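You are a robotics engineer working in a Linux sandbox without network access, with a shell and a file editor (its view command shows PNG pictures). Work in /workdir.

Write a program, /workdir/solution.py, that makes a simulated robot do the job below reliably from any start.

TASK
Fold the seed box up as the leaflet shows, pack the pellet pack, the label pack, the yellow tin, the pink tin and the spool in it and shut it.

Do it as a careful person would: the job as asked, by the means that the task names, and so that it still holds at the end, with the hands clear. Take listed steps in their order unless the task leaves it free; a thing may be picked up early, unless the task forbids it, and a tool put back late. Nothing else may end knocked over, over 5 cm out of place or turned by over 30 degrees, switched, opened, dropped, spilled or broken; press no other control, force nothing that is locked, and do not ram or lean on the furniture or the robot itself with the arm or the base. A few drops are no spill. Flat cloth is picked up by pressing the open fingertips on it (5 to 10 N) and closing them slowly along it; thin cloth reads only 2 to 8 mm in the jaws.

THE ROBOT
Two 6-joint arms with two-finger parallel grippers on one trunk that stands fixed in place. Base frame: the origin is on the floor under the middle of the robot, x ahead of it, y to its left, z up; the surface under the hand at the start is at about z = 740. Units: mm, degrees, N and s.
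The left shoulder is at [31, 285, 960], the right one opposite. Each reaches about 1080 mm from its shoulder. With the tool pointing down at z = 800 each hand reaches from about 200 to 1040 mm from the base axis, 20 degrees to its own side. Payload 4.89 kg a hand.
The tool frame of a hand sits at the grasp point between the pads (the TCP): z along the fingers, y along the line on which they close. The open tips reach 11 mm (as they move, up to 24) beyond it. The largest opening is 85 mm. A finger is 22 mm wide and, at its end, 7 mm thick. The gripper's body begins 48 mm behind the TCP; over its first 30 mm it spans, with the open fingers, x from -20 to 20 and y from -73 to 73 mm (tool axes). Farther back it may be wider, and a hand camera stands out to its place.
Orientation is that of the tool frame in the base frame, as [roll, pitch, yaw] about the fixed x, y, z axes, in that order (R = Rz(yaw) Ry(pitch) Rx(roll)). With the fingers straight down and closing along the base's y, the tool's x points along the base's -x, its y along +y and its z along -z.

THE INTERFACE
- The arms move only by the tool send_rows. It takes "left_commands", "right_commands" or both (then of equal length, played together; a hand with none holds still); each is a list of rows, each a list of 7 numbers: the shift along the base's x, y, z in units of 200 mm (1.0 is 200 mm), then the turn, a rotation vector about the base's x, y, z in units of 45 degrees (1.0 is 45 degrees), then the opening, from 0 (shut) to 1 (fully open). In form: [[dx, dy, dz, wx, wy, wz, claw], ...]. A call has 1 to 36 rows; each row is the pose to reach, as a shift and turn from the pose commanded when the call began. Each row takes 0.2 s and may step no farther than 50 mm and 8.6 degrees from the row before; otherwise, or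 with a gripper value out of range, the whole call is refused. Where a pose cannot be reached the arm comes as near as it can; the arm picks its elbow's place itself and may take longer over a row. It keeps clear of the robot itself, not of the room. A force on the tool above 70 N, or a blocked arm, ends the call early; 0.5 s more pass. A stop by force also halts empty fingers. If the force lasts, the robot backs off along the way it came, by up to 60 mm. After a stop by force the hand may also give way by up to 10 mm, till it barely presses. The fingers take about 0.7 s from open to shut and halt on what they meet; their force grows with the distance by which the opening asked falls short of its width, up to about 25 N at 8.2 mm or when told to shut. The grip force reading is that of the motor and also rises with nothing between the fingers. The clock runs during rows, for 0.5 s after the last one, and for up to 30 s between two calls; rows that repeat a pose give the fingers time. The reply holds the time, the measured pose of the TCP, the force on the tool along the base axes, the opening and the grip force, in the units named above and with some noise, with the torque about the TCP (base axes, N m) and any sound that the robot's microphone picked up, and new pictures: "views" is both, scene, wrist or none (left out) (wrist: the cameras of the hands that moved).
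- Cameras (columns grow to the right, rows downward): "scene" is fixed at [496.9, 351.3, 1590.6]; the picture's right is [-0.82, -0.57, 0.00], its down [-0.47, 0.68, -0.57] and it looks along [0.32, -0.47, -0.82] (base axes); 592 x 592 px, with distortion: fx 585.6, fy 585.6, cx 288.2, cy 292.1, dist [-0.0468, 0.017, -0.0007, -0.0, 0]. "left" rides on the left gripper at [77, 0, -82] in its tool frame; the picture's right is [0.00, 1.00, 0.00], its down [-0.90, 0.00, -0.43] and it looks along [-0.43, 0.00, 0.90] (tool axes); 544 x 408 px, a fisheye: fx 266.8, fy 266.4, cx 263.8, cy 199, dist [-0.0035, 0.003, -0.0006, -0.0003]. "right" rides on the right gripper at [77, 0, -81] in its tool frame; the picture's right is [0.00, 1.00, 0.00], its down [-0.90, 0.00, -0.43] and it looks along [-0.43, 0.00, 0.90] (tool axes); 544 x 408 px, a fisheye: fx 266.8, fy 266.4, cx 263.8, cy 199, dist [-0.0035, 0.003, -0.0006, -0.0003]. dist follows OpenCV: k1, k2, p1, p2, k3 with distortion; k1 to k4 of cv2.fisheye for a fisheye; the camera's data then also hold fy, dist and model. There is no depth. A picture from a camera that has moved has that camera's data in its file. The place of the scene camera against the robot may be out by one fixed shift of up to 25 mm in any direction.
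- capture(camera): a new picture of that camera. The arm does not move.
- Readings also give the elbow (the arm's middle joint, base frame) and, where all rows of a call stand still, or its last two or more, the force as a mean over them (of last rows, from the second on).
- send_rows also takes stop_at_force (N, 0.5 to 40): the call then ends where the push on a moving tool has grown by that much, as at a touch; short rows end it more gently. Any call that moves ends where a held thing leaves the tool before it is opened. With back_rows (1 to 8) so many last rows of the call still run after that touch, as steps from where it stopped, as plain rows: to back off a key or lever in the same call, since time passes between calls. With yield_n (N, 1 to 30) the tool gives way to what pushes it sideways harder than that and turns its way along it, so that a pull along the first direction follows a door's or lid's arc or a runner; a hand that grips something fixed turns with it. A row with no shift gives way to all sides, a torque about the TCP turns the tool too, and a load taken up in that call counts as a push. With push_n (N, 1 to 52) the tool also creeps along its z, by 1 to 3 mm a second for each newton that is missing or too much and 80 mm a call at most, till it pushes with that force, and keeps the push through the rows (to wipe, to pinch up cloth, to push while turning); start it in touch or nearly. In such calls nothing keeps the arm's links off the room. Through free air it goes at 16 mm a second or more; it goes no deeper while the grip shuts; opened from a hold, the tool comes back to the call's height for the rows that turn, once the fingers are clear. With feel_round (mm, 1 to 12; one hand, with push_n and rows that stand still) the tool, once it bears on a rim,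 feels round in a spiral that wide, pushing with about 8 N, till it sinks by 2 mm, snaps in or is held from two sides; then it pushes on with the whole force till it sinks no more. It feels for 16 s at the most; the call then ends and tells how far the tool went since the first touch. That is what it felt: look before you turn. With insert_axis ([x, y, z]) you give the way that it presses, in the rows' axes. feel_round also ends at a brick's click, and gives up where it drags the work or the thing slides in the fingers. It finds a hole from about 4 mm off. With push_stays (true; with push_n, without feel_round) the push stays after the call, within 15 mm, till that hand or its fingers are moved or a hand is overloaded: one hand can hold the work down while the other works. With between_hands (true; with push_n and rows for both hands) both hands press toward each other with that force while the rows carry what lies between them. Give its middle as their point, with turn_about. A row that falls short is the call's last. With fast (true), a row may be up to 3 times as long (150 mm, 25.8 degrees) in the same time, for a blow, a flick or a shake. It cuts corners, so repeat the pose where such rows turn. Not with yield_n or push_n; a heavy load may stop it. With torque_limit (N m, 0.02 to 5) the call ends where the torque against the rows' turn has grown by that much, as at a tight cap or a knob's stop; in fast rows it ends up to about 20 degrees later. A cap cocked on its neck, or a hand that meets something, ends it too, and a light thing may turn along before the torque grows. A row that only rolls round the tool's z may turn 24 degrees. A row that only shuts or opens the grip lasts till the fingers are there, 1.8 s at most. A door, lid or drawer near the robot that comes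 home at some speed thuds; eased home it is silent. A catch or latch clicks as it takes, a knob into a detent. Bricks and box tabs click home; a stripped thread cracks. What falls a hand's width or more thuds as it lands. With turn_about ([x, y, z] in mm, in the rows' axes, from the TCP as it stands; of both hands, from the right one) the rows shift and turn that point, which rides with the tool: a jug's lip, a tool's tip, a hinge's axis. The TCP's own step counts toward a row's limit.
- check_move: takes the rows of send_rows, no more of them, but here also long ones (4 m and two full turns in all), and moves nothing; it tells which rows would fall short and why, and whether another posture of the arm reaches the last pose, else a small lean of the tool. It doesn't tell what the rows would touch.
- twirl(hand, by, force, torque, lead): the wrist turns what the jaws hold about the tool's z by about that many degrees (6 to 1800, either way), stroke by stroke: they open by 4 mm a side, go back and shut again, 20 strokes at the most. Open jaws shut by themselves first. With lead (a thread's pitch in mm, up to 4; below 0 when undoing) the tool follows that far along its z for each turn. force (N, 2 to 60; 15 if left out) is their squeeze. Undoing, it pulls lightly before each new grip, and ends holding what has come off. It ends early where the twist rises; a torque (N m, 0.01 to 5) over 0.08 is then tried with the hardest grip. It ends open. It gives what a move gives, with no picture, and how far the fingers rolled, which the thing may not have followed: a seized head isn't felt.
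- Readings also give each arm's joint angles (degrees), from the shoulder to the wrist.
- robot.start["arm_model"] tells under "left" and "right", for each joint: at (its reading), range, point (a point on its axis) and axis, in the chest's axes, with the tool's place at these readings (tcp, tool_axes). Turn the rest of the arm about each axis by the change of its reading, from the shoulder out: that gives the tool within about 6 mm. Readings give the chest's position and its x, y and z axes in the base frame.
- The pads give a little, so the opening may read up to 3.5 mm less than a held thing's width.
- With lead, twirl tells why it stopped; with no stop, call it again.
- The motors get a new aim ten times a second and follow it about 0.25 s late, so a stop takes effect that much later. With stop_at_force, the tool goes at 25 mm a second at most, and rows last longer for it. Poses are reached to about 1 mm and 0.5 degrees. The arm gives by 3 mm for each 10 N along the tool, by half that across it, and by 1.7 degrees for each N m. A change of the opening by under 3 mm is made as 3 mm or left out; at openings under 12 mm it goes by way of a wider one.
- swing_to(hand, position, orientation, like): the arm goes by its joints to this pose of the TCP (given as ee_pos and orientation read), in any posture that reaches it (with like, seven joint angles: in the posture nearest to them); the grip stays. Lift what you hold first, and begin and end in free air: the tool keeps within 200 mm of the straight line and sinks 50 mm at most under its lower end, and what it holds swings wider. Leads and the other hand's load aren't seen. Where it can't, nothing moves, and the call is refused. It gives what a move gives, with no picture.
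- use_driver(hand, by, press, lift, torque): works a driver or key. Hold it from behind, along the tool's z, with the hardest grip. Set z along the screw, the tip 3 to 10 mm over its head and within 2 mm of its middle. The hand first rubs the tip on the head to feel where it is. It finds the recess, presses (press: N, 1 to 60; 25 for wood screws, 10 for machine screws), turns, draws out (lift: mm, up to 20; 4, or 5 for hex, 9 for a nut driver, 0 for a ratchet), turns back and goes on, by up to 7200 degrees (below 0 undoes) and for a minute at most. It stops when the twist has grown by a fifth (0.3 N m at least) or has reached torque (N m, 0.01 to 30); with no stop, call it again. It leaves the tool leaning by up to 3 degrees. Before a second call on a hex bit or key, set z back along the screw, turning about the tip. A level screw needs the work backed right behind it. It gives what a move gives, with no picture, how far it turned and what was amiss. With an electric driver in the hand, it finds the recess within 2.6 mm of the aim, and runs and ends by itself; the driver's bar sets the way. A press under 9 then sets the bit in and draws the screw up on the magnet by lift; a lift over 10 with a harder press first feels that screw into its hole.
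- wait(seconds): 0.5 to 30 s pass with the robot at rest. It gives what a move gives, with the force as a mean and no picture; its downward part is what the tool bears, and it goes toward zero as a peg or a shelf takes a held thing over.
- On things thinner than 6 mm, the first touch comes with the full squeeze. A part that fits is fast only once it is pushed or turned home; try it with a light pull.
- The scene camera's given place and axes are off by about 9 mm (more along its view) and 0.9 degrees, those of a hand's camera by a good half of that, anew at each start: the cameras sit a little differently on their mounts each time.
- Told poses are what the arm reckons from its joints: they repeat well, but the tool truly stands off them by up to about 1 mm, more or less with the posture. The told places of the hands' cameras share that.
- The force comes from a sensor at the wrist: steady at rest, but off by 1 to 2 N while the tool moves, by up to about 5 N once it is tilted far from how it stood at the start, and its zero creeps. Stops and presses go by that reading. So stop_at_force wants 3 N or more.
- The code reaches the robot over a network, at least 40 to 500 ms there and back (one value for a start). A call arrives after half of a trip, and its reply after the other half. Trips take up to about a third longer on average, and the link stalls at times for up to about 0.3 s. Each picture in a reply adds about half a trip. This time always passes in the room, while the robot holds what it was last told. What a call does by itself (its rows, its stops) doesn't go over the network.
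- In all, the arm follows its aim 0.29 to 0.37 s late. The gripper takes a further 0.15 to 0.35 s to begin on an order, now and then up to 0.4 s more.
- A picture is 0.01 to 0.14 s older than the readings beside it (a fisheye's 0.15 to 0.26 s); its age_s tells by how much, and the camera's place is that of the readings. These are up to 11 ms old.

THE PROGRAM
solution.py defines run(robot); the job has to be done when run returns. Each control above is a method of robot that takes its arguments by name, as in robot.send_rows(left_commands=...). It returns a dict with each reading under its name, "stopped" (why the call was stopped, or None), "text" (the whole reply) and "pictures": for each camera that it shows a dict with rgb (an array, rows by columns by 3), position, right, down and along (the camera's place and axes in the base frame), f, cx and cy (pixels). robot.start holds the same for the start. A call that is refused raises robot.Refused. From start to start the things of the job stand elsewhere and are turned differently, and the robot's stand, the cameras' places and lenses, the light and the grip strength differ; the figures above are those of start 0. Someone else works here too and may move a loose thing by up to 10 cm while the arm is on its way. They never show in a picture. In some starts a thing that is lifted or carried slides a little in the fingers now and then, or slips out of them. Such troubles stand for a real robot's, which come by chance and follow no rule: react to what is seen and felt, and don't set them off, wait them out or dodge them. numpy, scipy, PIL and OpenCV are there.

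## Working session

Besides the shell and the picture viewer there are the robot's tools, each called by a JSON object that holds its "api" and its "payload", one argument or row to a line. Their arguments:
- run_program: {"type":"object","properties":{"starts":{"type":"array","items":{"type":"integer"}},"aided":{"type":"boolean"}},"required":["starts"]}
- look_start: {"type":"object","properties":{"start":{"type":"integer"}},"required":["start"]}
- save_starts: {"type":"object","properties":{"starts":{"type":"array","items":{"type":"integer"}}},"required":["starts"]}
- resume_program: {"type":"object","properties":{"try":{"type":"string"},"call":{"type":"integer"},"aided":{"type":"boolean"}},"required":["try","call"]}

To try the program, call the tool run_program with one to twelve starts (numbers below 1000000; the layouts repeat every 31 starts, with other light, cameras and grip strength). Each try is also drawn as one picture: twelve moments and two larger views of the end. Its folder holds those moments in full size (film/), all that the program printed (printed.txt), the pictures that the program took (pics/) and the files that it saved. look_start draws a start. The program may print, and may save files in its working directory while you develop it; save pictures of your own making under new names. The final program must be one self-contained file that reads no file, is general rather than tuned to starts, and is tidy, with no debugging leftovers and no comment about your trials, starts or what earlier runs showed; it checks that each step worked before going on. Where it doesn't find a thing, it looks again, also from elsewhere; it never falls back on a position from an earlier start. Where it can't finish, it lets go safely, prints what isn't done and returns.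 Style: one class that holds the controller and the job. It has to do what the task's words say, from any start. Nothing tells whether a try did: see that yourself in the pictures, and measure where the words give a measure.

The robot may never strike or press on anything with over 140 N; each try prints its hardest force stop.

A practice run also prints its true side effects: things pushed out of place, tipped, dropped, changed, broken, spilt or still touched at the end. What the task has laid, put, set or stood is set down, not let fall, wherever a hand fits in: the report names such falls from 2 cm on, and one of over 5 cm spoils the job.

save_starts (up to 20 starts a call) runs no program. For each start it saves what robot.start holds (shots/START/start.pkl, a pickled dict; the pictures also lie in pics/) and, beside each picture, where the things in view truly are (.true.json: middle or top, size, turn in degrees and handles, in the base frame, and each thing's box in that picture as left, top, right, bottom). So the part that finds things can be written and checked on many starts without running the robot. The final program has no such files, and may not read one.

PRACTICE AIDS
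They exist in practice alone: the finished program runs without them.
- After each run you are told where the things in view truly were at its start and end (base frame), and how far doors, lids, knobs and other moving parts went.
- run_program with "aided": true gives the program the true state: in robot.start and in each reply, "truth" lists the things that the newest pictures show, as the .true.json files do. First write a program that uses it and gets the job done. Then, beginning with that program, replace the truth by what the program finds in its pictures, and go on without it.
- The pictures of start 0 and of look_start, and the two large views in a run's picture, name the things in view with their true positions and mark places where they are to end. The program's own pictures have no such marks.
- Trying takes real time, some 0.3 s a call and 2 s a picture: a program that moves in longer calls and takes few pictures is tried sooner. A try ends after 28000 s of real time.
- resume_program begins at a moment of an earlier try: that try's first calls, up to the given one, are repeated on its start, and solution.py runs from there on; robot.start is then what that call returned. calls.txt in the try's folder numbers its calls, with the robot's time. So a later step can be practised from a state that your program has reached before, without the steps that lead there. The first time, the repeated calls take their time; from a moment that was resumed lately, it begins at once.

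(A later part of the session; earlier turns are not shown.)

```bash
cd /workdir/w; wc -l src.py; grep -n "off_middle" src.py; ls log | grep '^071' | head -50
```

```text
1413 src.py
1259:                if abs(self.measured(h).g - width + 1) < 3.5 and abs(self.off_middle(name, tip + 3 * lean, lean)) < 8:
1266:    def off_middle(self, name, middle, lean):
071_089.txt
071_089_002.pkl
071_089_003.pkl
071_089_005.pkl
071_089_007.pkl
071_089_011.pkl
071_089_013.pkl
071_089_015.pkl
071_089_019.pkl
071_089_023.pkl
071_089_027.pkl
071_089_031.pkl
071_089_033.pkl
071_089_037.pkl
071_089_041.pkl
071_089_045.pkl
071_089_049.pkl
071_089_053.pkl
071_089_057.pkl
071_089_059.pkl
071_089_063.pkl
071_089_067.pkl
071_089_071.pkl
071_089_075.pkl
071_089_079.pkl
071_089_083.pkl
071_089_090.pkl
071_089_094.pkl
071_107.txt
071_107_002.pkl
071_107_003.pkl
071_107_005.pkl
071_107_007.pkl
071_107_011.pkl
071_107_013.pkl
071_107_015.pkl
071_107_019.pkl
071_107_023.pkl
071_107_027.pkl
071_107_031.pkl
071_107_033.pkl
071_107_037.pkl
071_107_041.pkl
071_107_045.pkl
071_107_049.pkl
071_107_053.pkl
071_107_057.pkl
071_107_059.pkl
071_107_063.pkl
071_107_067.pkl
```

```bash
cd /workdir/w; cat src.py | sed -n 1,520p
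```

```text
"""Fold the seed box, pack the five things in it and shut it.

The flat blank is dragged to the table's edge, where a finger can get under its panels. Card springs back, so each
panel is folded well past its place. Sides, ears, front wall, back wall, wings and flap are folded in the leaflet's
order, the things are set down in the tray one by one, and the lid is tucked in.

Everything is found in the pictures of the two hand cameras, by fitting a model of its shape to its outline.
Units are mm, degrees and N. The box's axes have their origin on the table under the middle of the tray,
y toward the lid and z up; x points toward the robot once the blank lies at the table's edge.
"""
import re
from collections import namedtuple
from contextlib import suppress

import cv2
import numpy as np
from scipy.ndimage import map_coordinates
from scipy.spatial.transform import Rotation

X, Y, Z = np.eye(3)
Pose = namedtuple('Pose', 'p R g')          # TCP, tool axes, opening
Sight = namedtuple('Sight', 'hand picture masks outlines')
Thing = namedtuple('Thing', 'colour length width height slot')
Panel = namedtuple('Panel', 'name out hinge length lift_at fold_at overfold least')

# The robot and the table
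HANDS = ('left', 'right')
ARM_FOOT = {'left': np.array([60., 420., 0.]), 'right': np.array([60., -420., 0.])}
WRIST = 266                                 # from the fingertips to the wrist
REACH = 865                                 # the wrist's greatest level distance from the arm's foot
TABLE = 740.
CELL = 4                                    # of the grid on which pictures are mapped
GRID = np.stack(np.meshgrid(np.arange(480, 1160, CELL), np.arange(-820, 660, CELL), 0, indexing='ij'), -1)[:, :, 0]

# The things in the order of packing, each with its place in the tray
THINGS = {'pellet pack': Thing('green', 75, 40, 24, (44, -27)),
          'label pack': Thing('white', 85, 30, 20, (-42, -32)),
          'yellow tin': Thing('yellow', 50, 50, 22, (-59, 24)),
          'pink tin': Thing('pink', 50, 50, 22, (0, 35)),
          'spool': Thing('brown', 44, 44, 26, (57, 28))}
TILT, GRIP_HEIGHT = 20, 9                   # the lean of the hand and the height of its tips as it picks a thing up

# The half of the blank at x > 0: each panel's parent, the way that it lies from its crease, the crease, the corners
HALF_BLANK = {
    'base': (None, -Y, -86.6, [(101.5, -86.6), (101.5, 86.6)]),
    'side': ('base', X, 101.5, [(101.5, -83.2), (152.7, -83.2), (152.7, 83.2), (101.5, 83.2)]),
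    'front ear': ('side', -Y, 83.2, [(104, -83.2), (150.5, -83.2), (150.5, -122), (141, -141.5), (104, -141.5)]),
    'back ear': ('side', Y, 83.2, [(104, 83.2), (150.5, 83.2), (150.5, 122), (141, 141.5), (104, 141.5)]),
    'front': ('base', -Y, 86.6, [(101.5, -86.6), (101.5, -137.7)]),
    'rim': ('front', -Y, 137.7, [(98.5, -137.7), (98.5, -144.4)]),
    'liner': ('rim', -Y, 144.4, [(98.5, -144.4), (96.5, -193)]),
    'tab': ('liner', X, 0, [(37, -190), (37, -196), (73, -196), (73, -190)]),
    'back': (None, Y, 86.6, [(101.5, 86.6), (101.5, 137.6)]),
    'lid': ('back', Y, 137.6, [(97, 137.6), (97, 301)]),
    'wing': ('lid', X, 97, [(97, 143), (108, 147), (120, 157.5), (131, 172), (140, 190), (140, 279), (97, 293)]),
    'flap': ('lid', Y, 301, [(92, 301), (81, 343)])}
CARD = 3.0                                  # its thickness
MIDDLE = 73 * Y                             # of the flat blank
LID_SLOPE = 36                              # to which the back wall springs back from upright

# Where the box is worked on, and how it is dragged there
JUT = 72                                    # from the table's edge to the middle of the tray
FOLD_AT, PACK_AT = -230, -140               # the tray's y while its walls are folded, and after that
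DRAG_TILT = {'left': 25, 'right': 10}
OVERSHOOT = 1.12                            # the blank lags behind the fingertips that drag it
DRAG_POINTS = [np.array([k * x, y, 0.]) for x, y in (
    (0, -168), (60, -168), (0, -112), (60, -112), (127, -50), (127, 50), (70, 0),
    (60, 112), (118, 235), (60, 220), (0, 220), (60, 270), (0, 270)) for k in (-1, 1)]

# Where along its crease a panel is lifted and pushed, how far it is folded, and the least angle that it has to keep
NEAR_SIDE = Panel('side', X, 101.5, 51.2, 45, 45, 158, 85)
FAR_SIDE = Panel('side', -X, 101.5, 51.2, -25, 25, 160, 85)
NEAR_WING = Panel('wing', X, 97, 43, 275, 275, 165, 89)
FAR_WING = Panel('wing', -X, 97, 43, 202, 275, 165, 89)
FLAP = Panel('flap', Y, 301, 42, -10, -10, 122, 58)

# How far each ear is folded, by the signs of its corner's x and y
EARS = {(1, 1): 170, (-1, 1): 170, (-1, -1): 162, (1, -1): 165}
LEFT_HAND_EAR = 1, -1


class Failed(Exception):
    """A step did not work, and cannot be made good."""


class Slipped(Failed):
    """The held thing has left the fingers."""


# Geometry

def sin(angle):
    return np.sin(np.radians(angle))


def cos(angle):
    return np.cos(np.radians(angle))


def wrap(angle):
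    return (angle + 180) % 360 - 180


def azimuth(v):
    return np.degrees(np.arctan2(v[1], v[0]))


def unit(v):
    return np.asarray(v, float) / np.linalg.norm(v)


def turn(vector):
    return Rotation.from_rotvec(np.asarray(vector, float), degrees=True).as_matrix()


def turn_of(R):
    return Rotation.from_matrix(R).as_rotvec(degrees=True)


def frame(z, x):
    """Tool axes with this z, and an x as near as possible to the one given."""
    z = unit(z)
    x = unit(np.asarray(x, float) - z * (z @ x))
    return np.c_[x, np.cross(z, x), z]


def overreach(opening):
    """How far the fingertips reach beyond the TCP."""
    return np.interp(opening, [0, 20, 30, 40, 50, 60, 70, 78, 85], [24.1, 24, 23.4, 22.4, 21, 19, 16.3, 13.6, 10.9])


def tip_pose(tip, R, opening=0):
    return Pose(tip - R[:, 2] * overreach(opening), R, opening)


def tip_of(q):
    return q.p + q.R[:, 2] * overreach(q.g)


def shifted(q, shift):
    return q._replace(p=q.p + np.asarray(shift, float))


def poses_between(h, a, b, step, swing):
    """Poses from a to b. A large turn is split into lean and spin, and goes the way round that the wrist allows."""
    def lean_and_spin(q):
        axis = np.cross(-Z, q.R[:, 2])
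        size = np.linalg.norm(axis)
        lean = axis / (size + 1e-9) * np.degrees(np.arctan2(size, -q.R[2, 2]))
        home = 180 + azimuth(q.p - ARM_FOOT[h])
        return np.r_[lean, home + wrap(azimuth(turn(-lean) @ q.R[:, 0]) - home)]

    direct, start = turn_of(b.R @ a.R.T), lean_and_spin(a)
    change, small = lean_and_spin(b) - start, np.linalg.norm(direct) < 60

    def axes_at(t):
        *lean, spin = start + change * t
        return turn(direct * t) @ a.R if small else turn(lean) @ frame(-Z, [cos(spin), sin(spin), 0])

    angle = np.linalg.norm(direct) if small else np.linalg.norm(change[:3]) + abs(change[3])
    n = int(np.ceil(max(np.linalg.norm(b.p - a.p) / step, angle / swing, 1)))
    return [Pose(a.p + (b.p - a.p) * t, axes_at(t), b.g) for t in np.arange(1, n + 1) / n]


# Shapes: a solid is the corners of a convex body, and a place is x, y and yaw on the table

def slab(corners, height):
    return np.array([(x, y, z) for x, y in corners for z in (0, height)])


def placed(solids, place):
    R = turn(Z * place[2])
    return [solid @ R.T + [place[0], place[1], TABLE] for solid in solids]


def box_solids(folds):
    """The box's panels at these fold angles; a pair of angles is for the halves at x > 0 and x < 0."""
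    halves = []
    for half, mirror in enumerate(([1, 1, 1], [-1, 1, 1])):
        frames, solids = {None: (np.eye(3), np.zeros(3))}, {}
        for name, (parent, out, crease, corners) in HALF_BLANK.items():
            R, p = frames[parent]
            angle = np.broadcast_to(folds.get(name, 0), 2)[half]
            if angle:
                bend, pivot = turn(np.cross(out, Z) * angle), out * crease + Z * CARD / 2
                R, p = R @ bend, p + R @ (pivot - bend @ pivot)
            frames[name] = R, p
            solids[name] = (slab(corners, CARD) @ R.T + p) * mirror
        halves.append(solids.values())
    return [solid for pair in zip(*halves) for solid in ([np.vstack(pair)] if len(pair[0]) == 4 else pair)]


def thing_solids(thing, place):
    if thing.length == thing.width:
        corners = [(thing.width / 2 * cos(a), thing.width / 2 * sin(a)) for a in range(0, 360, 15)]
    else:
        corners = [(k * thing.length / 2, j * thing.width / 2) for k in (-1, 1) for j in (-1, 1)]
    return placed([slab(corners, thing.height)], place)


def outside(solids, eye, rays):
    """By what angle (radians) each ray passes outside of the solids; below 0 it hits one."""
    nearest = np.full(len(rays), np.inf)
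    for solid in solids:
        d = solid - eye
        hull = d[cv2.convexHull(np.float32(d[:, :2] / -d[:, 2:]), returnPoints=False)[:, 0]]
        normals = np.cross(hull, np.roll(hull, -1, 0))
        normals /= np.linalg.norm(normals, axis=1, keepdims=True) + 1e-9
        nearest = np.minimum(nearest, (rays @ normals.T).max(1))
    return nearest


def gap(solids, points):
    """How far, seen from above, the points lie outside of the solids."""
    eye = np.array([800, 0, 1e5])
    return outside(solids, eye, (np.c_[points[:, :2], np.full(len(points), TABLE)] - eye) / eye[2]) * eye[2]


# Pictures

def lens(picture, angle):
    return angle * np.polyval([*picture['dist'][::-1], 1], angle ** 2)


def pixel_rays(picture, pixels):
    flat = (pixels - [picture['cx'], picture['cy']]) / [picture['f'], picture['fy']]
    radius = np.linalg.norm(flat, axis=1, keepdims=True) + 1e-9
    angle = radius.copy()
    for _ in range(5):
        angle += radius - lens(picture, angle)
    return np.c_[flat / radius * np.sin(angle), np.cos(angle)]


def ray_pixels(picture, rays):
    radius = np.linalg.norm(rays[..., :2], axis=-1, keepdims=True) + 1e-9
    flat = rays[..., :2] / radius * lens(picture, np.arctan2(radius, rays[..., 2:]))
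    return flat * [picture['f'], picture['fy']] + [picture['cx'], picture['cy']]


def viewpoint(sight, mount):
    """The camera's place and axes, with the correction of its mount."""
    axes = np.array([sight.picture[k] for k in ('right', 'down', 'along')], float).T
    return sight.picture['position'] + axes @ mount[:3], axes @ turn(mount[3:])


def on_table(eye, rays):
    return eye + rays * (TABLE - eye[2]) / np.minimum(rays[:, 2:], -1e-3)


def tints(picture):
    """Warmth, greenness and lightness of each pixel, as logarithms."""
    r, g, b = np.moveaxis(np.log(cv2.GaussianBlur(np.float32(picture['rgb']), (0, 0), .8) + 8), 2, 0)
    return np.dstack([r - b, g - (r + b) / 2, (r + g + b) / 3])


def table_tint(picture):
    """The table is the coldest colour in the light, and serves as a camera's white balance."""
    lit = tints(picture).reshape(-1, 3)
    lit = lit[lit[:, 2] > np.log(70)]
    return np.median(lit[lit[:, 0] < np.percentile(lit[:, 0], 5) + .12], 0)


def colour_masks(tint):
    """Sort tints, taken relative to the table's, by colour."""
    warm, green, light = np.moveaxis(tint, -1, 0)
    blue = warm < np.interp(light, [.1, .3], [.17, .1])
    grey = ~blue & (warm < .52) & (abs(green) < .06)
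    return {'table': blue & (abs(green) < .08) & (light > -1),
            'floor': grey & (light > -1.1) & (light < -.1),
            'white': grey & (light > -.45),
            'brown': (warm > .55) & (green > -.06) & (green < .11) & (light > -1.15),
            'green': (green > .15) & (green > .6 * warm) & (light > -1.2),
            'yellow': (green > .11) & (green > .16 * warm) & (green < .5 * warm) & (light > -1.2),
            'pink': (green < -.13) & (light > -1)}


def outline(picture, tint, ground):
    """The rays, to a fraction of a pixel, along which the ground borders on something, and that thing's colour."""
    ground = cv2.GaussianBlur(np.float32(ground), (0, 0), 1.2)
    contours = cv2.findContours(np.uint8(ground > .5), cv2.RETR_LIST, cv2.CHAIN_APPROX_NONE)[0]
    points = np.vstack([np.zeros((0, 2), int), *(c[:, 0] for c in contours)])
    normals = -np.dstack(np.gradient(ground)[::-1])[points[:, 1], points[:, 0]]
    normals /= np.linalg.norm(normals, axis=1, keepdims=True) + 1e-9
    steps = np.arange(-2, 4.6, .5)
    across = (points[:, None] + normals[:, None] * steps[:, None]).T[::-1]
    rgb = np.float32(picture['rgb'])
    profile = map_coordinates(rgb[..., 0] - rgb[..., 2], across, order=1, mode='nearest')
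    low, high = profile[:2].mean(0), profile[-3:].mean(0)
    share = np.clip((profile - low) / np.maximum(high - low, 1), 0, 1)
    points = points + normals * (steps[-1] + .25 - .5 * share.sum(0))[:, None]
    beyond = [map_coordinates(t, across[:, -3], order=1, mode='nearest') for t in np.moveaxis(tint, 2, 0)]
    return pixel_rays(picture, points), colour_masks(np.stack(beyond, -1))


def ring(inner, outer):
    """A kernel on the grid that averages between two radii."""
    steps = np.arange(-int(outer / CELL), int(outer / CELL) + 1) * CELL
    radius = np.hypot(steps[:, None], steps)
    kernel = np.float32((radius >= inner) & (radius <= outer))
    return kernel / kernel.sum()


def blur(image, kernel):
    return cv2.filter2D(image, -1, kernel, borderType=cv2.BORDER_CONSTANT)


def adjust(residuals, guess, spread, gates):
    """Robust least squares about a guess; residuals (pixels) beyond the shrinking gate do not count."""
    guess, prior = np.array(guess, float), np.diag(1 / np.asarray(spread, float))
    x = guess.copy()
    for gate in gates:
        r = residuals(x)
        weight = np.clip(1 - (r / gate) ** 2, 0, None) / gate
        slopes = np.stack([residuals(x + e) - r for e in np.eye(len(x)) * .05], 1) / .05
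        x -= np.linalg.lstsq(np.vstack([slopes * weight[:, None], prior]), np.r_[r * weight, prior @ (x - guess)])[0]
    return x, residuals(x)


class SeedBoxJob:
    """The controller of both arms and the job. h names a hand, q is a pose in the base frame."""

    def __init__(self, robot):
        self.robot, self.reply = robot, robot.start
        self.aim = {h: self.measured(h) for h in HANDS}
        self.force_zero = {h: np.zeros(3) for h in HANDS}
        self.mount = {h: np.zeros(6) for h in HANDS}        # shift and turn of each camera from its told place
        self.table_tint = {}
        self.edge = None                                    # the x of the table's near edge
        self.bare = None                                    # where on the grid the table is bare
        self.origin, self.axes = np.zeros(3), np.eye(3)     # of the box
        self.folds = {name: np.zeros(2) for name in HALF_BLANK}
        self.things, self.places = dict(THINGS), {}         # each thing as it lies, and its place if on the table
        self.headroom = 130                                 # the height at which the fingertips clear the box
        self.held, self.clicks = None, 0

    def run(self):
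        steps = [(self.survey, 'finding the box'),
                 (self.place_blank, "bringing it to the table's edge"),
                 (self.fold_sides, 'folding the sides'),
                 (self.fold_ears, 'folding the ears'),
                 (self.fold_front, 'folding the front wall'),
                 (self.fold_back, 'folding the back wall'),
                 (self.fold_lid_edges, "folding the lid's wings and flap"),
                 (self.pack, 'packing'),
                 (self.shut, 'shutting the lid')]
        for n, (step, _) in enumerate(steps):
            try:
                step()
            except (Failed, self.robot.Refused) as trouble:
                self.stand_clear()
                print(f'Gave up, as {trouble}. Not done: ' + ', '.join(what for _, what in steps[n:]) + '.')
                return
        print('The seed box is folded, packed and shut.')

    def note(self, *a): pass    #DEV
    def sent(self, rows): pass    #DEV

    # Readings and poses

    def measured(self, h):
        R = Rotation.from_euler('xyz', self.reply[h + '_orientation'], degrees=True).as_matrix()
        opening = float(np.clip(self.reply[h + '_gripper_width'], 0, 85))
        return Pose(np.array(self.reply[h + '_ee_pos'], float), R, opening)

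    def raw_force(self, h):
        return np.array(self.reply.get(h + '_mean force') or self.reply[h + '_ft_force'], float)

    def tare(self, h):
        self.force_zero[h] = self.raw_force(h)

    def force(self, h):
        """The force on the hand in the box's axes."""
        return self.axes.T @ (self.raw_force(h) - self.force_zero[h])

    def world(self, point):
        return self.origin + self.axes @ np.asarray(point, float)

    def local(self, point):
        return self.axes.T @ (np.asarray(point, float) - self.origin)

    def tip(self, h):
        return self.local(tip_of(self.measured(h)))

    def pose(self, tip, z=-Z, x=X, g=0):
        """The pose with the fingertips, and the tool's z and x, as given in the box's axes."""
        return tip_pose(self.world(tip), self.axes @ frame(z, x), g)

    def square_pose(self, h, tip, z=-Z, x=X):
        """A pose in the axes that the box would have if it lay square to the table's edge, kept within reach."""
        axes = turn(180 * Z)
        q = tip_pose(self.world(MIDDLE) + axes @ (tip - MIDDLE), axes @ frame(z, x))
        arm = (tip_of(q) - WRIST * q.R[:, 2] - ARM_FOOT[h]) * [1, 1, 0]
        return shifted(q, -unit(arm) * max(0, np.linalg.norm(arm) - REACH))

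    def set_box(self, place):
        self.origin, self.axes = np.array([place[0], place[1], TABLE]), turn(Z * place[2])

    def box_place(self):
        return np.r_[self.origin[:2], azimuth(self.axes[:, 0])]

    def box_now(self):
        return placed(box_solids(self.folds), self.box_place())

    # Moving

    def move(self, left=(), right=(), step=42, swing=8, rest=0, **options):
        """Take the hands through their poses, by step mm and swing degrees a row; True if a touch has stopped them."""
        rows = {h: [q for a, b in zip([self.aim[h], *ways], ways) for q in poses_between(h, a, b, step, swing)]
                for h, ways in zip(HANDS, (left, right)) if ways}
        count = max(map(len, rows.values())) + rest
        rows = {h: poses + poses[-1:] * (count - len(poses)) for h, poses in rows.items()}
        for first in range(0, count, 36):
            idle = {h: [self.aim[h]] for h in HANDS if h not in rows}
            stop = self.send({h: poses[first:first + 36] for h, poses in rows.items()}, options)
            if 'left the tool' in stop:
                self.note('stop')
                if self.held:
                    print(f'The {self.held} has slipped out of the fingers.')
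                    self.held = None
                    raise Slipped('a thing has slipped')
                # Card that springs off a finger ends a call in the same way, and does no harm.
                done = first + int(re.search(r'row (\d+)', stop)[1]) - 1
                return self.move(**{h: rows[h][done:] for h in rows}, **idle, step=step, swing=swing, **options)
            if stop and 'stop_at_force' in options:
                return True
            if stop:
                raise Failed(f'an arm was stopped ({stop})')
        return False

    def send(self, rows, options):
        """Send one call's poses; tell why it ended early, if it did."""
        def row(q, start):
            return np.r_[(q.p - start.p) / 200, turn_of(q.R @ start.R.T) / 45, q.g / 85].tolist()

        commands = {h + '_commands': [row(q, self.aim[h]) for q in poses] for h, poses in rows.items()}
        self.reply = self.robot.send_rows(**commands, **options)
        self.sent(rows)    #DEV
        self.clicks += self.reply['text'].count('click')
        self.aim.update({h: poses[-1] for h, poses in rows.items()})
        stop, short = self.reply['stopped'] or '', 'short by' in self.reply['text']
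        if stop or short:
            self.aim = {h: self.measured(h)._replace(g=self.aim[h].g) for h in HANDS}
        if short and not stop:
            raise Failed('a pose is out of reach')
        return stop

    def go(self, h, *ways, **options):
        return self.move(**{h: ways}, **options)

    def nudge(self, h, shift, **options):
        return self.go(h, shifted(self.aim[h], self.axes @ np.asarray(shift, float)), **options)

    def open_to(self, h, opening, rest=3):
        self.go(h, self.aim[h]._replace(g=opening), rest=rest)

    def press(self, h, want, tolerance=2.5, mask=(1, 1, 1)):
        """Move the hand's aim by the arm's give until the force on it is the one wanted."""
        for _ in range(5):
            miss = (np.asarray(want) - self.force(h)) * mask
            if np.linalg.norm(miss) < tolerance:
                return
            self.nudge(h, -miss * [.38, .38, .48], step=4, rest=2)

    def rise(self, h, height=None):
        now = self.measured(h)._replace(g=self.aim[h].g)
        self.go(h, shifted(now, 2 * Z), shifted(now, max(2, (height or self.headroom) - self.tip(h)[2]) * Z))

    def route(self, h, q, height=None):
        """Way points to above the pose q that keep to the hand's own side of the box."""
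        height = height or self.headroom
        ends = [shifted(end, Z * max(0, height - self.local(tip_of(end))[2])) for end in (self.aim[h], q)]
        a, b = (self.local(tip_of(end)) for end in ends)
        if abs(a[0] - b[0]) < 60:
            return ends
        lane = max(a[1], b[1], 150) if h == 'right' else min(a[1], b[1], -170)
        return [ends[0], *(shifted(end, self.axes @ Y * (lane - p[1])) for end, p in zip(ends, (a, b))), ends[1]]

    def park(self, h):
        self.rise(h)
        tip = [40, -290 if h == 'left' else 320, self.headroom + 30]
        self.go(h, self.square_pose(h, tip, x=.1 * X - self.aim[h].R[:, 0]))

    def stand_clear(self):
        """Put down what is held, let go, and take both hands up."""
        for h in HANDS:
            try:
                if h == 'left' and self.held:
                    self.held = None
                    self.nudge(h, -(self.tip(h)[2] - 4) * Z, step=5, stop_at_force=4)
                if self.measured(h).g > self.aim[h].g + 3:
                    self.open_to(h, min(self.measured(h).g + 12, 85))
                self.rise(h, 200)
            except (Failed, self.robot.Refused) as trouble:
                print(f'The {h} hand cannot be taken up: {trouble}.')

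    # Seeing

    def look(self, h):
        return self.sight_of(h, self.robot.capture(camera=h)['pictures'][h])

    def look_from(self, h, tip, z=-Z, x=X):
        clear = shifted(self.aim[h], Z * max(0, self.headroom - self.tip(h)[2]))
        self.go(h, clear, self.square_pose(h, tip, z, x), rest=2)
        return self.look(h)

    def sight_of(self, h, picture):
        """A picture's colours, and the outlines of what stands out from the table or, beyond its edge, the floor."""
        tint = tints(picture) - self.table_tint.setdefault(h, table_tint(picture))
        masks = {**colour_masks(tint), 'light': tint[..., 2]}
        rays, beyond = outline(picture, tint, masks['table'])
        outlines = {'any': rays, 'card': rays[beyond['brown']], 'grey': rays[beyond['floor'] | beyond['white']]}
        sight = Sight(h, picture, masks, outlines)
        if self.edge:
            rays, beyond = outline(picture, tint, masks['floor'])
            eye, axes = viewpoint(sight, self.mount[h])
            off_table = on_table(eye, rays @ axes.T)[:, 0] < self.edge - 4
            outlines['card'] = np.vstack([outlines['card'], rays[beyond['brown'] & off_table]])
        return sight

    def map_of(self, sight, colour, height):
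```

```bash
cd /workdir/w; sed -n 520,900p src.py
```

```text
    def map_of(self, sight, colour, height):
        """Where the sight shows this colour, on the grid at that height over the table."""
        eye, axes = viewpoint(sight, self.mount[sight.hand])
        pixels = ray_pixels(sight.picture, (GRID + Z * (TABLE + height) - eye) @ axes)
        return cv2.remap(np.float32(sight.masks[colour]), np.float32(pixels), None, cv2.INTER_LINEAR)

    def shadow_of(self, sight, solids, height):
        """Where, on the grid at that height, the sight is in line with the solids."""
        eye = viewpoint(sight, self.mount[sight.hand])[0]
        rays = GRID.reshape(-1, 3) + Z * (TABLE + height) - eye
        return outside(solids, eye, rays).reshape(GRID.shape[:2]) < 4

    def misfit(self, sight, rays, solids, mount=None):
        """By how many pixels each ray passes outside of the solids."""
        eye, axes = viewpoint(sight, self.mount[sight.hand] if mount is None else mount)
        return outside(solids, eye, rays @ axes.T) * sight.picture['f']

    def rays_near(self, sight, kind, solids, within):
        rays = sight.outlines[kind]
        return rays[abs(self.misfit(sight, rays, solids)) < within]

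    def find_box(self, sights):
        """Set the box's place roughly, by sliding its ground plan over the map of the card."""
        card = np.clip(sum(self.map_of(s, 'brown', CARD) - self.map_of(s, 'table', CARD) for s in sights), -1, 1)
        best, solids = [], box_solids(self.folds)
        for yaw in range(0, 360, 4):
            shape = np.zeros((181, 181), np.float32)
            for solid in placed(solids, (0, 0, yaw)):
                cv2.fillConvexPoly(shape, cv2.convexHull(np.int32(np.round(solid[:, 1::-1] / CELL + 90))), 1)
            score = blur(card, shape / shape.sum())
            best.append((score.max(), *GRID.reshape(-1, 3)[score.argmax(), :2], yaw))
        score, *place = max(best)
        if score > .5:
            self.set_box(place)
        return score > .5

    def calibrate(self, sights):
        """Fit the flat blank and the mounts of both cameras to the outlines in all sights."""
        flat, place = box_solids({}), self.box_place()
        rays = [self.rays_near(sight, 'card', placed(flat, place), 25) for sight in sights]

        def residuals(x):
            solids, mount = placed(flat, x[:3]), dict(zip(HANDS, x[3:].reshape(2, 6)))
            return np.concatenate([self.misfit(s, r, solids, mount[s.hand]) for s, r in zip(sights, rays)])

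        spread = [20, 20, 5] + 2 * ([4] * 3 + [.5] * 3)
        x, r = adjust(residuals, np.r_[place, np.zeros(12)], spread, [25, 16, 10, 6, 4, 3, 2, 1.5, 1.5])
        self.mount = dict(zip(HANDS, x[3:].reshape(2, 6)))
        self.set_box(x[:3])
        self.note('calibrated', r)
        return np.mean(abs(r) < 1) > .6

    def find_edge(self, sights):
        """Find the table's near edge, and where its top is bare."""
        found = []
        for sight in sights:
            eye, axes = viewpoint(sight, self.mount[sight.hand])
            points = on_table(eye, sight.outlines['grey'] @ axes.T)
            found += [x for x, y, _ in points if 450 < x < eye[0] and abs(y - eye[1]) < 350]
        in_line = np.array(found)[abs(found - np.median(found)) < 6] if found else []
        self.note('table edge', len(in_line), len(found))
        if len(in_line) < 50:
            return False
        self.edge = np.median(in_line)
        self.bare = np.max([self.map_of(sight, 'table', 0) for sight in sights], 0)
        return True

    def fit_box(self, sight, doubt=14):
        """Update the box's place and its raised panels; False where the outline does not agree with them."""
        raised = [(name, halves) for name, (*_, corners) in HALF_BLANK.items()
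                  for halves in ([[0], [1]] if len(corners) > 2 else [[0, 1]]) if self.folds[name][halves].any()]

        def folds_of(x):
            folds = {name: angles.copy() for name, angles in self.folds.items()}
            for (name, halves), angle in zip(raised, x[3:]):
                folds[name][halves] = angle
            return folds

        def solids_of(x):
            return placed(box_solids(folds_of(x)), x[:3])

        guess = np.r_[self.box_place(), [self.folds[name][halves[0]] for name, halves in raised]]
        rays = self.rays_near(sight, 'card', solids_of(guess), doubt + 20)
        spread = [doubt, doubt, doubt / 3] + [5] * len(raised)
        x, r = adjust(lambda x: self.misfit(sight, rays, solids_of(x)), guess, spread, np.geomspace(doubt, 1.5, 9))
        good, stray = np.sum(abs(r) < 1.2), np.sum(r > 3)
        self.note('fit', good, stray, x, raised)
        if good < 200 or stray > good / 4:
            return False
        self.set_box(x[:3])
        self.folds = folds_of(x)
        return True

    def match_folds(self, sight, choices):
        """Take on the one of these sets of fold angles that best explains the outline, and refine it."""
        def score(choice):
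            solids = placed(box_solids({**self.folds, **choice}), self.box_place())
            return np.sum(1 / (1 + (self.misfit(sight, sight.outlines['card'], solids) / 2) ** 2))

        self.folds.update(max(choices, key=score))
        self.fit_box(sight)

    def fold_angle(self, sight, name, halves, angles=range(0, 121, 2)):
        self.match_folds(sight, [{name: np.where(halves, angle, self.folds[name])} for angle in angles])
        return self.folds[name][np.argmax(halves)]

    def lid_angle(self, sight):
        """The summed angle of back wall and lid: 180 when the box is shut."""
        backs = {angle: np.interp(angle, [LID_SLOPE, 105, 170], [LID_SLOPE, 50, 87]) for angle in range(36, 181, 2)}
        self.match_folds(sight, [{'back': np.full(2, b), 'lid': np.full(2, a - b)} for a, b in backs.items()])
        return self.folds['back'][0] + self.folds['lid'][0]

    def fit_thing(self, thing, sight, last_place):
        """Places where this shape fits a patch of its colour, each with the share of its outline that is borne out."""
        is_round = thing.length == thing.width
        radius = np.hypot(thing.length, 0 if is_round else thing.width) / 2
        colour, table = (self.map_of(sight, c, thing.height * .7) for c in (thing.colour, 'table'))
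        if thing.colour == 'brown':
            colour[self.shadow_of(sight, self.box_now(), thing.height * .7)] = 0
        score = blur(colour, ring(0, radius * .8)) * blur(table - 2 * colour, ring(radius + 12, radius + 24))
        if score.max() < .05:
            return
        spot = GRID.reshape(-1, 3)[score.argmax(), :2]
        rays = self.rays_near(sight, 'any', thing_solids(thing, (*spot, 0)), 45)
        eye = viewpoint(sight, self.mount[sight.hand])[0]
        scale = sight.picture['f'] / np.linalg.norm(eye - [*spot, TABLE])
        girth = scale * (thing.width * np.pi if is_round else 2 * (thing.length + thing.width))
        guesses = [((*spot, yaw), 12) for yaw in range(0, 180, 180 if is_round else 30)]
        for guess, doubt in guesses + [(last_place, 5)] * (last_place is not None):
            place, r = adjust(lambda x: self.misfit(sight, rays, thing_solids(thing, x)), guess, (20, 20, 60),
                              np.geomspace(doubt * scale, 3, 7))
            if colour.ravel()[gap(thing_solids(thing, place), GRID.reshape(-1, 3)) < 0].mean() > .4:
                yield np.sum(abs(r) < 1.5) / girth, place

    def find_thing(self, name, sights):
        """Update the thing's place if one of the sights shows it on the table; a pack may also lie on its side."""
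        flat = THINGS[name]
        shapes = {flat: 1}
        if flat.length > flat.width:
            shapes[flat._replace(width=flat.height, height=flat.width)] = .8
        fits = [(trust * support, place, thing) for thing, trust in shapes.items() for sight in sights
                for support, place in self.fit_thing(thing, sight, self.places.get(name))]
        support, place, thing = max(fits, key=lambda fit: fit[0], default=(0, None, None))
        self.note('thing', name, support, place, thing)
        if support > .45:
            self.places[name], self.things[name] = place, thing
        return support > .45

    def tray_contents(self, sight):
        """Where, in the box's axes, the things lie that the sight shows in the tray."""
        spots = (GRID - self.origin) @ self.axes
        inside, found = (abs(spots[..., 0]) < 88) & (abs(spots[..., 1]) < 70), {}
        for name, thing in self.things.items():
            radius = thing.width / 2 - 2
            score = blur(self.map_of(sight, thing.colour, thing.height), ring(0, radius))
            if thing.colour == 'brown':     # like the card, but lighter than what is around it
                light = self.map_of(sight, 'light', thing.height)
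                score = (score > .9) * (blur(light, ring(10, radius)) - blur(light, ring(radius + 4, radius + 10)))
            score *= inside
            self.note('tray', name, score.max(), spots.reshape(-1, 3)[score.argmax(), :2])
            if score.max() > (.55 if thing.length > thing.width else .35):
                found[name] = spots[score > .8 * score.max(), :2].mean(0)
        return found

    def survey(self):
        """Find the blank, the table's edge and the things, and true up both hand cameras on the blank."""
        for middle in ((700, -230), (760, -130), (760, -330)):
            self.set_box((*middle, 180))
            self.move(left=[self.pose([-40, -430, 300])], right=[self.pose([-20, 20, 290])], rest=2)
            sights = [self.look(h) for h in HANDS]
            sights += [self.look_from('right', [-70, y, 220], x=[.2, j, 0]) for y, j in ((60, 1), (-10, -1))]
            self.park('right')
            sights += [self.look_from('left', [-70, y, 220], [-.25, 0, -1], [.3, -1, 0]) for y in (-230, -430)]
            if self.find_box(sights) and self.calibrate(sights) and self.find_edge(sights):
                for name in THINGS:
                    self.find_thing(name, sights)
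                return
        raise Failed("the flat box or the table's edge is not to be seen")

    def locate_box(self, doubt=14):
        """Look at the box from above, and give the sight that has shown it."""
        self.park('left')
        for tip in ([-20, 60, self.headroom + 120], [-60, 0, self.headroom + 170]):
            sight = self.look_from('right', tip)
            if self.fit_box(sight, doubt) or self.fit_box(sight, 40):
                return sight
            if self.find_box([sight]) and self.fit_box(sight, 30):
                return sight
        raise Failed('the box does not look as it should')

    def search(self, name):
        """Look for a thing on the table from high above and from several sides."""
        for x, y, j in ((720, 150, 0), (780, 250, -1), (780, 50, -1), (680, -50, 0), (700, 420, -1)):
            R = frame([.2, 0, -1], [-.3 - (j == 0), -j, 0])
            self.rise('left')
            self.go('left', Pose(np.array([x, y, TABLE + 280]), R, 85), rest=2)
            if self.find_thing(name, [self.look('left')]):
                return True
        return False

    def require(self, name):
        if name not in self.places and not self.search(name):
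            raise Failed(f'the {name} is not to be seen')

    # Bringing the blank to the table's edge

    def place_blank(self):
        goal = np.array([self.edge + JUT, FOLD_AT, 180])
        for _ in range(16):
            way = self.next_stroke(goal)
            blocking = [name for name in self.places if self.is_in_way(name, way, goal)]
            if blocking:
                self.park('right')
                if not self.set_aside(blocking[0]):
                    raise Failed(f'there is no room to set the {blocking[0]} aside')
            elif abs(way[0]) < 3 and abs(way[1]) < 15 and abs(wrap(self.box_place()[2] - 180)) < 1.5:
                return
            else:
                self.drag(way * OVERSHOOT)
            self.locate_box(25)
        raise Failed('the blank does not follow the fingers')

    def next_stroke(self, goal):
        """The change of the blank's place to make next; a large turn is made in parts, clear of the table's edge."""
        now = self.box_place()
        spin = wrap(goal[2] - now[2])
        if abs(spin) > 50:
            pivot = np.array([self.edge + 95, goal[1] - 120, 0])
            yaw = now[2] + np.clip(spin, -45, 45) * (np.linalg.norm((self.world(MIDDLE) - pivot)[:2]) < 40)
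            goal = np.r_[(pivot - turn(Z * yaw) @ MIDDLE)[:2], yaw]
        return np.r_[goal[:2] - now[:2], wrap(goal[2] - now[2])]

    def is_in_way(self, name, way, goal):
        blank, corners = box_solids(self.folds), thing_solids(self.things[name], self.places[name])[0]
        passing = min(gap(placed(blank, self.box_place() + way * t), corners).min() for t in np.linspace(.1, 1.1, 11))
        return passing < 3 or gap(placed(blank, goal), corners).min() < 25

    def drag_point(self, h, way):
        """The point of the blank that stays on the table and in reach, and lies farthest to the hand's side."""
        def track(point):
            return np.vstack([placed([point], self.box_place() + way * t) for t in np.linspace(0, 1, 5)])

        def usable(point):
            reach = np.linalg.norm((track(point) - ARM_FOOT[h])[:, :2], axis=1).max() - WRIST * sin(DRAG_TILT[h])
            return track(point)[:, 0].min() > self.edge + 15 and reach < REACH

        return max(filter(usable, DRAG_POINTS), key=lambda point: track(point)[2, 1] * ARM_FOOT[h][1], default=None)

    def drag(self, whole_way):
        """Slide and turn the flat blank under one fingertip of each hand, by as much of the way as they reach."""
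        for way in (whole_way, whole_way * .6, whole_way * .3):
            points = {h: self.drag_point(h, way) for h in HANDS}
            if all(point is not None for point in points.values()):
                break
        else:
            raise Failed('the blank is out of reach')
        start = self.box_place()

        def at(h, t, up):
            tilt, halfway = DRAG_TILT[h], placed([points[h]], start + way / 2)[0]
            away = unit((halfway - ARM_FOOT[h]) * [1, 1, 0])
            tip = placed([points[h]], start + way * t)[0] + Z * (CARD + 11 * sin(tilt) + up)
            return tip_pose(tip, frame(-Z * cos(tilt) + away * sin(tilt), -away))

        def both(*stations):
            return {h: [at(h, t, up) for t, up in stations] for h in HANDS}

        self.go('right', at('right', 0, 110))
        self.move(**both((0, 110), (0, 25), (0, 5)), rest=2)
        self.move(**both((0, -6)), step=4, rest=2)
        n = int(max(np.linalg.norm(way[:2]), abs(way[2]) * 4) / 10) + 2
        self.move(**both(*((t, -6) for t in np.arange(1, n + 1) / n)), rest=1)
        self.note('drag')
        self.move(**both((1, 4), (1, 120)))
        self.set_box(start + way / OVERSHOOT)

    # Holding down

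    def hold_pose(self, h, x, y, lean, tilt=30, g=0):
        """Fingertips on the card at (x, y), with the hand leaning out of the other one's way."""
        R = frame(-Z * cos(tilt) - unit(lean) * sin(tilt), Y if h == 'left' else -Y)
        return self.pose([x, y, CARD + abs(R[2, :2]) @ [11, 7]], R[:, 2], R[:, 0], g)

    def bear_down(self, h, force, side=0):
        """From 5 mm over the card or a thing, press it onto the table."""
        self.tare(h)
        self.nudge(h, [0, 0, -5 - .35 * force], step=4, rest=2)
        self.press(h, [side, 0, force])
        self.note('hold', h)

    def hold(self, h, x, y, side=0):
        """Pin the tray's floor with the shut left hand, or with both fingers of the right so that it cannot turn."""
        q = self.hold_pose(h, x, y, [.4, -.9, 0]) if h == 'left' else self.hold_pose(h, x, y, Y, g=50)
        self.go(h, *self.route(h, q), shifted(q, 20 * Z), shifted(q, 5 * Z), rest=2)
        self.bear_down(h, 25 if h == 'left' else 28, side)

    def brace_tray(self):
        self.park('right')
        self.locate_box()
        self.hold('right', -10, 30)

    # Sides, wings and flap

    def fold_sides(self):
        self.park('right')
        self.hold('left', 10, -25, side=-2)
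        for half, panel in enumerate((NEAR_SIDE, FAR_SIDE)):
            self.folds['front ear'][half] = self.folds['back ear'][half] = -18      # they lag as their side swings up
            self.fold_panel(panel)

    def fold_panel(self, panel):
        """Fold a side, a wing or the flap so far that it springs back to its upright rest."""
        h, angle, top = 'right', 0, panel.overfold
        lookout = [-20, {'side': 150, 'wing': 340, 'flap': 280}[panel.name], 170]
        for _ in range(3):
            if angle < 20:
                first = self.hook_panel(panel) if panel.out[0] > 0 else self.lift_panel(panel)
            else:
                first = min(angle - 10, 55)
                q = self.behind(panel, first - 10, panel.length + 8)
                self.go(h, *self.route(h, q), q)
            self.overfold(panel, first, top)
            q = self.pose(lookout, x=[1, -.3, 0] if panel is FLAP else [.3, 1, 0])
            self.go(h, *self.route(h, q), q, rest=2)
            angle = self.fold_angle(self.look(h), panel.name, [panel.out[0] >= 0, panel.out[0] <= 0])
            self.note('angle', panel.name, angle)
            if angle > panel.least:
                return
            if angle > 60:
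                top = min(top + 1.3 * (panel.least - 3 - angle), 178)
        raise Failed(f'a {panel.name} of the box does not stay up')

    def behind(self, panel, angle, radius):
        """The right fingertip against the outer face of a panel that stands at this angle."""
        out, along = panel.out, X + Y - abs(panel.out)
        tilt = np.interp(angle, [55, 95], [30, 0]) if out[0] > 0 else 15 * out[1]
        corner = (out * (panel.hinge + radius * cos(angle) + 1.5 * sin(angle)) + along * panel.fold_at
                  + Z * (1.5 + radius * sin(angle) - 1.5 * cos(angle)))
        tip = corner + 11 * (out * cos(tilt) - Z * sin(tilt))
        return self.pose(tip, -Z * cos(tilt) - out * sin(tilt) - .25 * Y * along[1], abs(out))

    def hook_panel(self, panel):
        """Bring the fingertip under a panel that juts out over the table's edge; give the angle to fold from."""
        under = self.behind(panel, -35, panel.length)
        beside = shifted(under, 25 * self.axes @ panel.out)
        self.go('right', *self.route('right', beside), beside, under, rest=1)
        return -25

    def lift_panel(self, panel):
        """Raise a panel off the table by the friction of a fingertip on its edge; give the angle to fold from."""
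        h, out, along = 'right', panel.out, X + Y - abs(panel.out)

        def at(angle, radius, up=0):
            lean = np.interp(angle, [0, 16, 24, 50], [4, 20, 20, 0])
            corner = out * (panel.hinge + radius * cos(angle)) + along * panel.lift_at + Z * (radius * sin(angle) + up)
            tip = corner + 11 * (out * cos(lean) + Z * sin(lean))
            return self.pose(tip, out * sin(lean) - Z * cos(lean), abs(out))

        def beside(up):
            return at(0, panel.length + 8, up)

        self.press('left', 36 * Z - 9 * out)
        self.go(h, *self.route(h, beside(5)))
        for force in (21, 22, 24, 24):
            self.go(h, beside(20), beside(5), rest=2)
            self.tare(h)
            self.go(h, beside(-3), at(0, panel.length - 4, -3), step=3, rest=2)
            self.press(h, force * out + 4 * Z, 2); self.note('edge', h)
            radius = panel.length + self.axes.T @ (self.aim[h].p - at(0, panel.length).p) @ out
            floor = (self.measured(h).p - at(0, panel.length).p)[2]
            self.go(h, *(at(angle, radius, floor) for angle in (*range(0, 26, 2), 30, 38, 46, 54, 62)), rest=2)
            self.note('arc')
            lifted = np.linalg.norm(self.force(h)) > 3
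            self.go(h, at(0, panel.length - 16, panel.length - 4), beside(panel.length - 6), step=20)
            if lifted:
                break
        q = self.behind(panel, 8, panel.length + 8)
        self.go(h, shifted(q, 25 * Z), q, step=20)
        return 18

    def overfold(self, panel, first, top):
```

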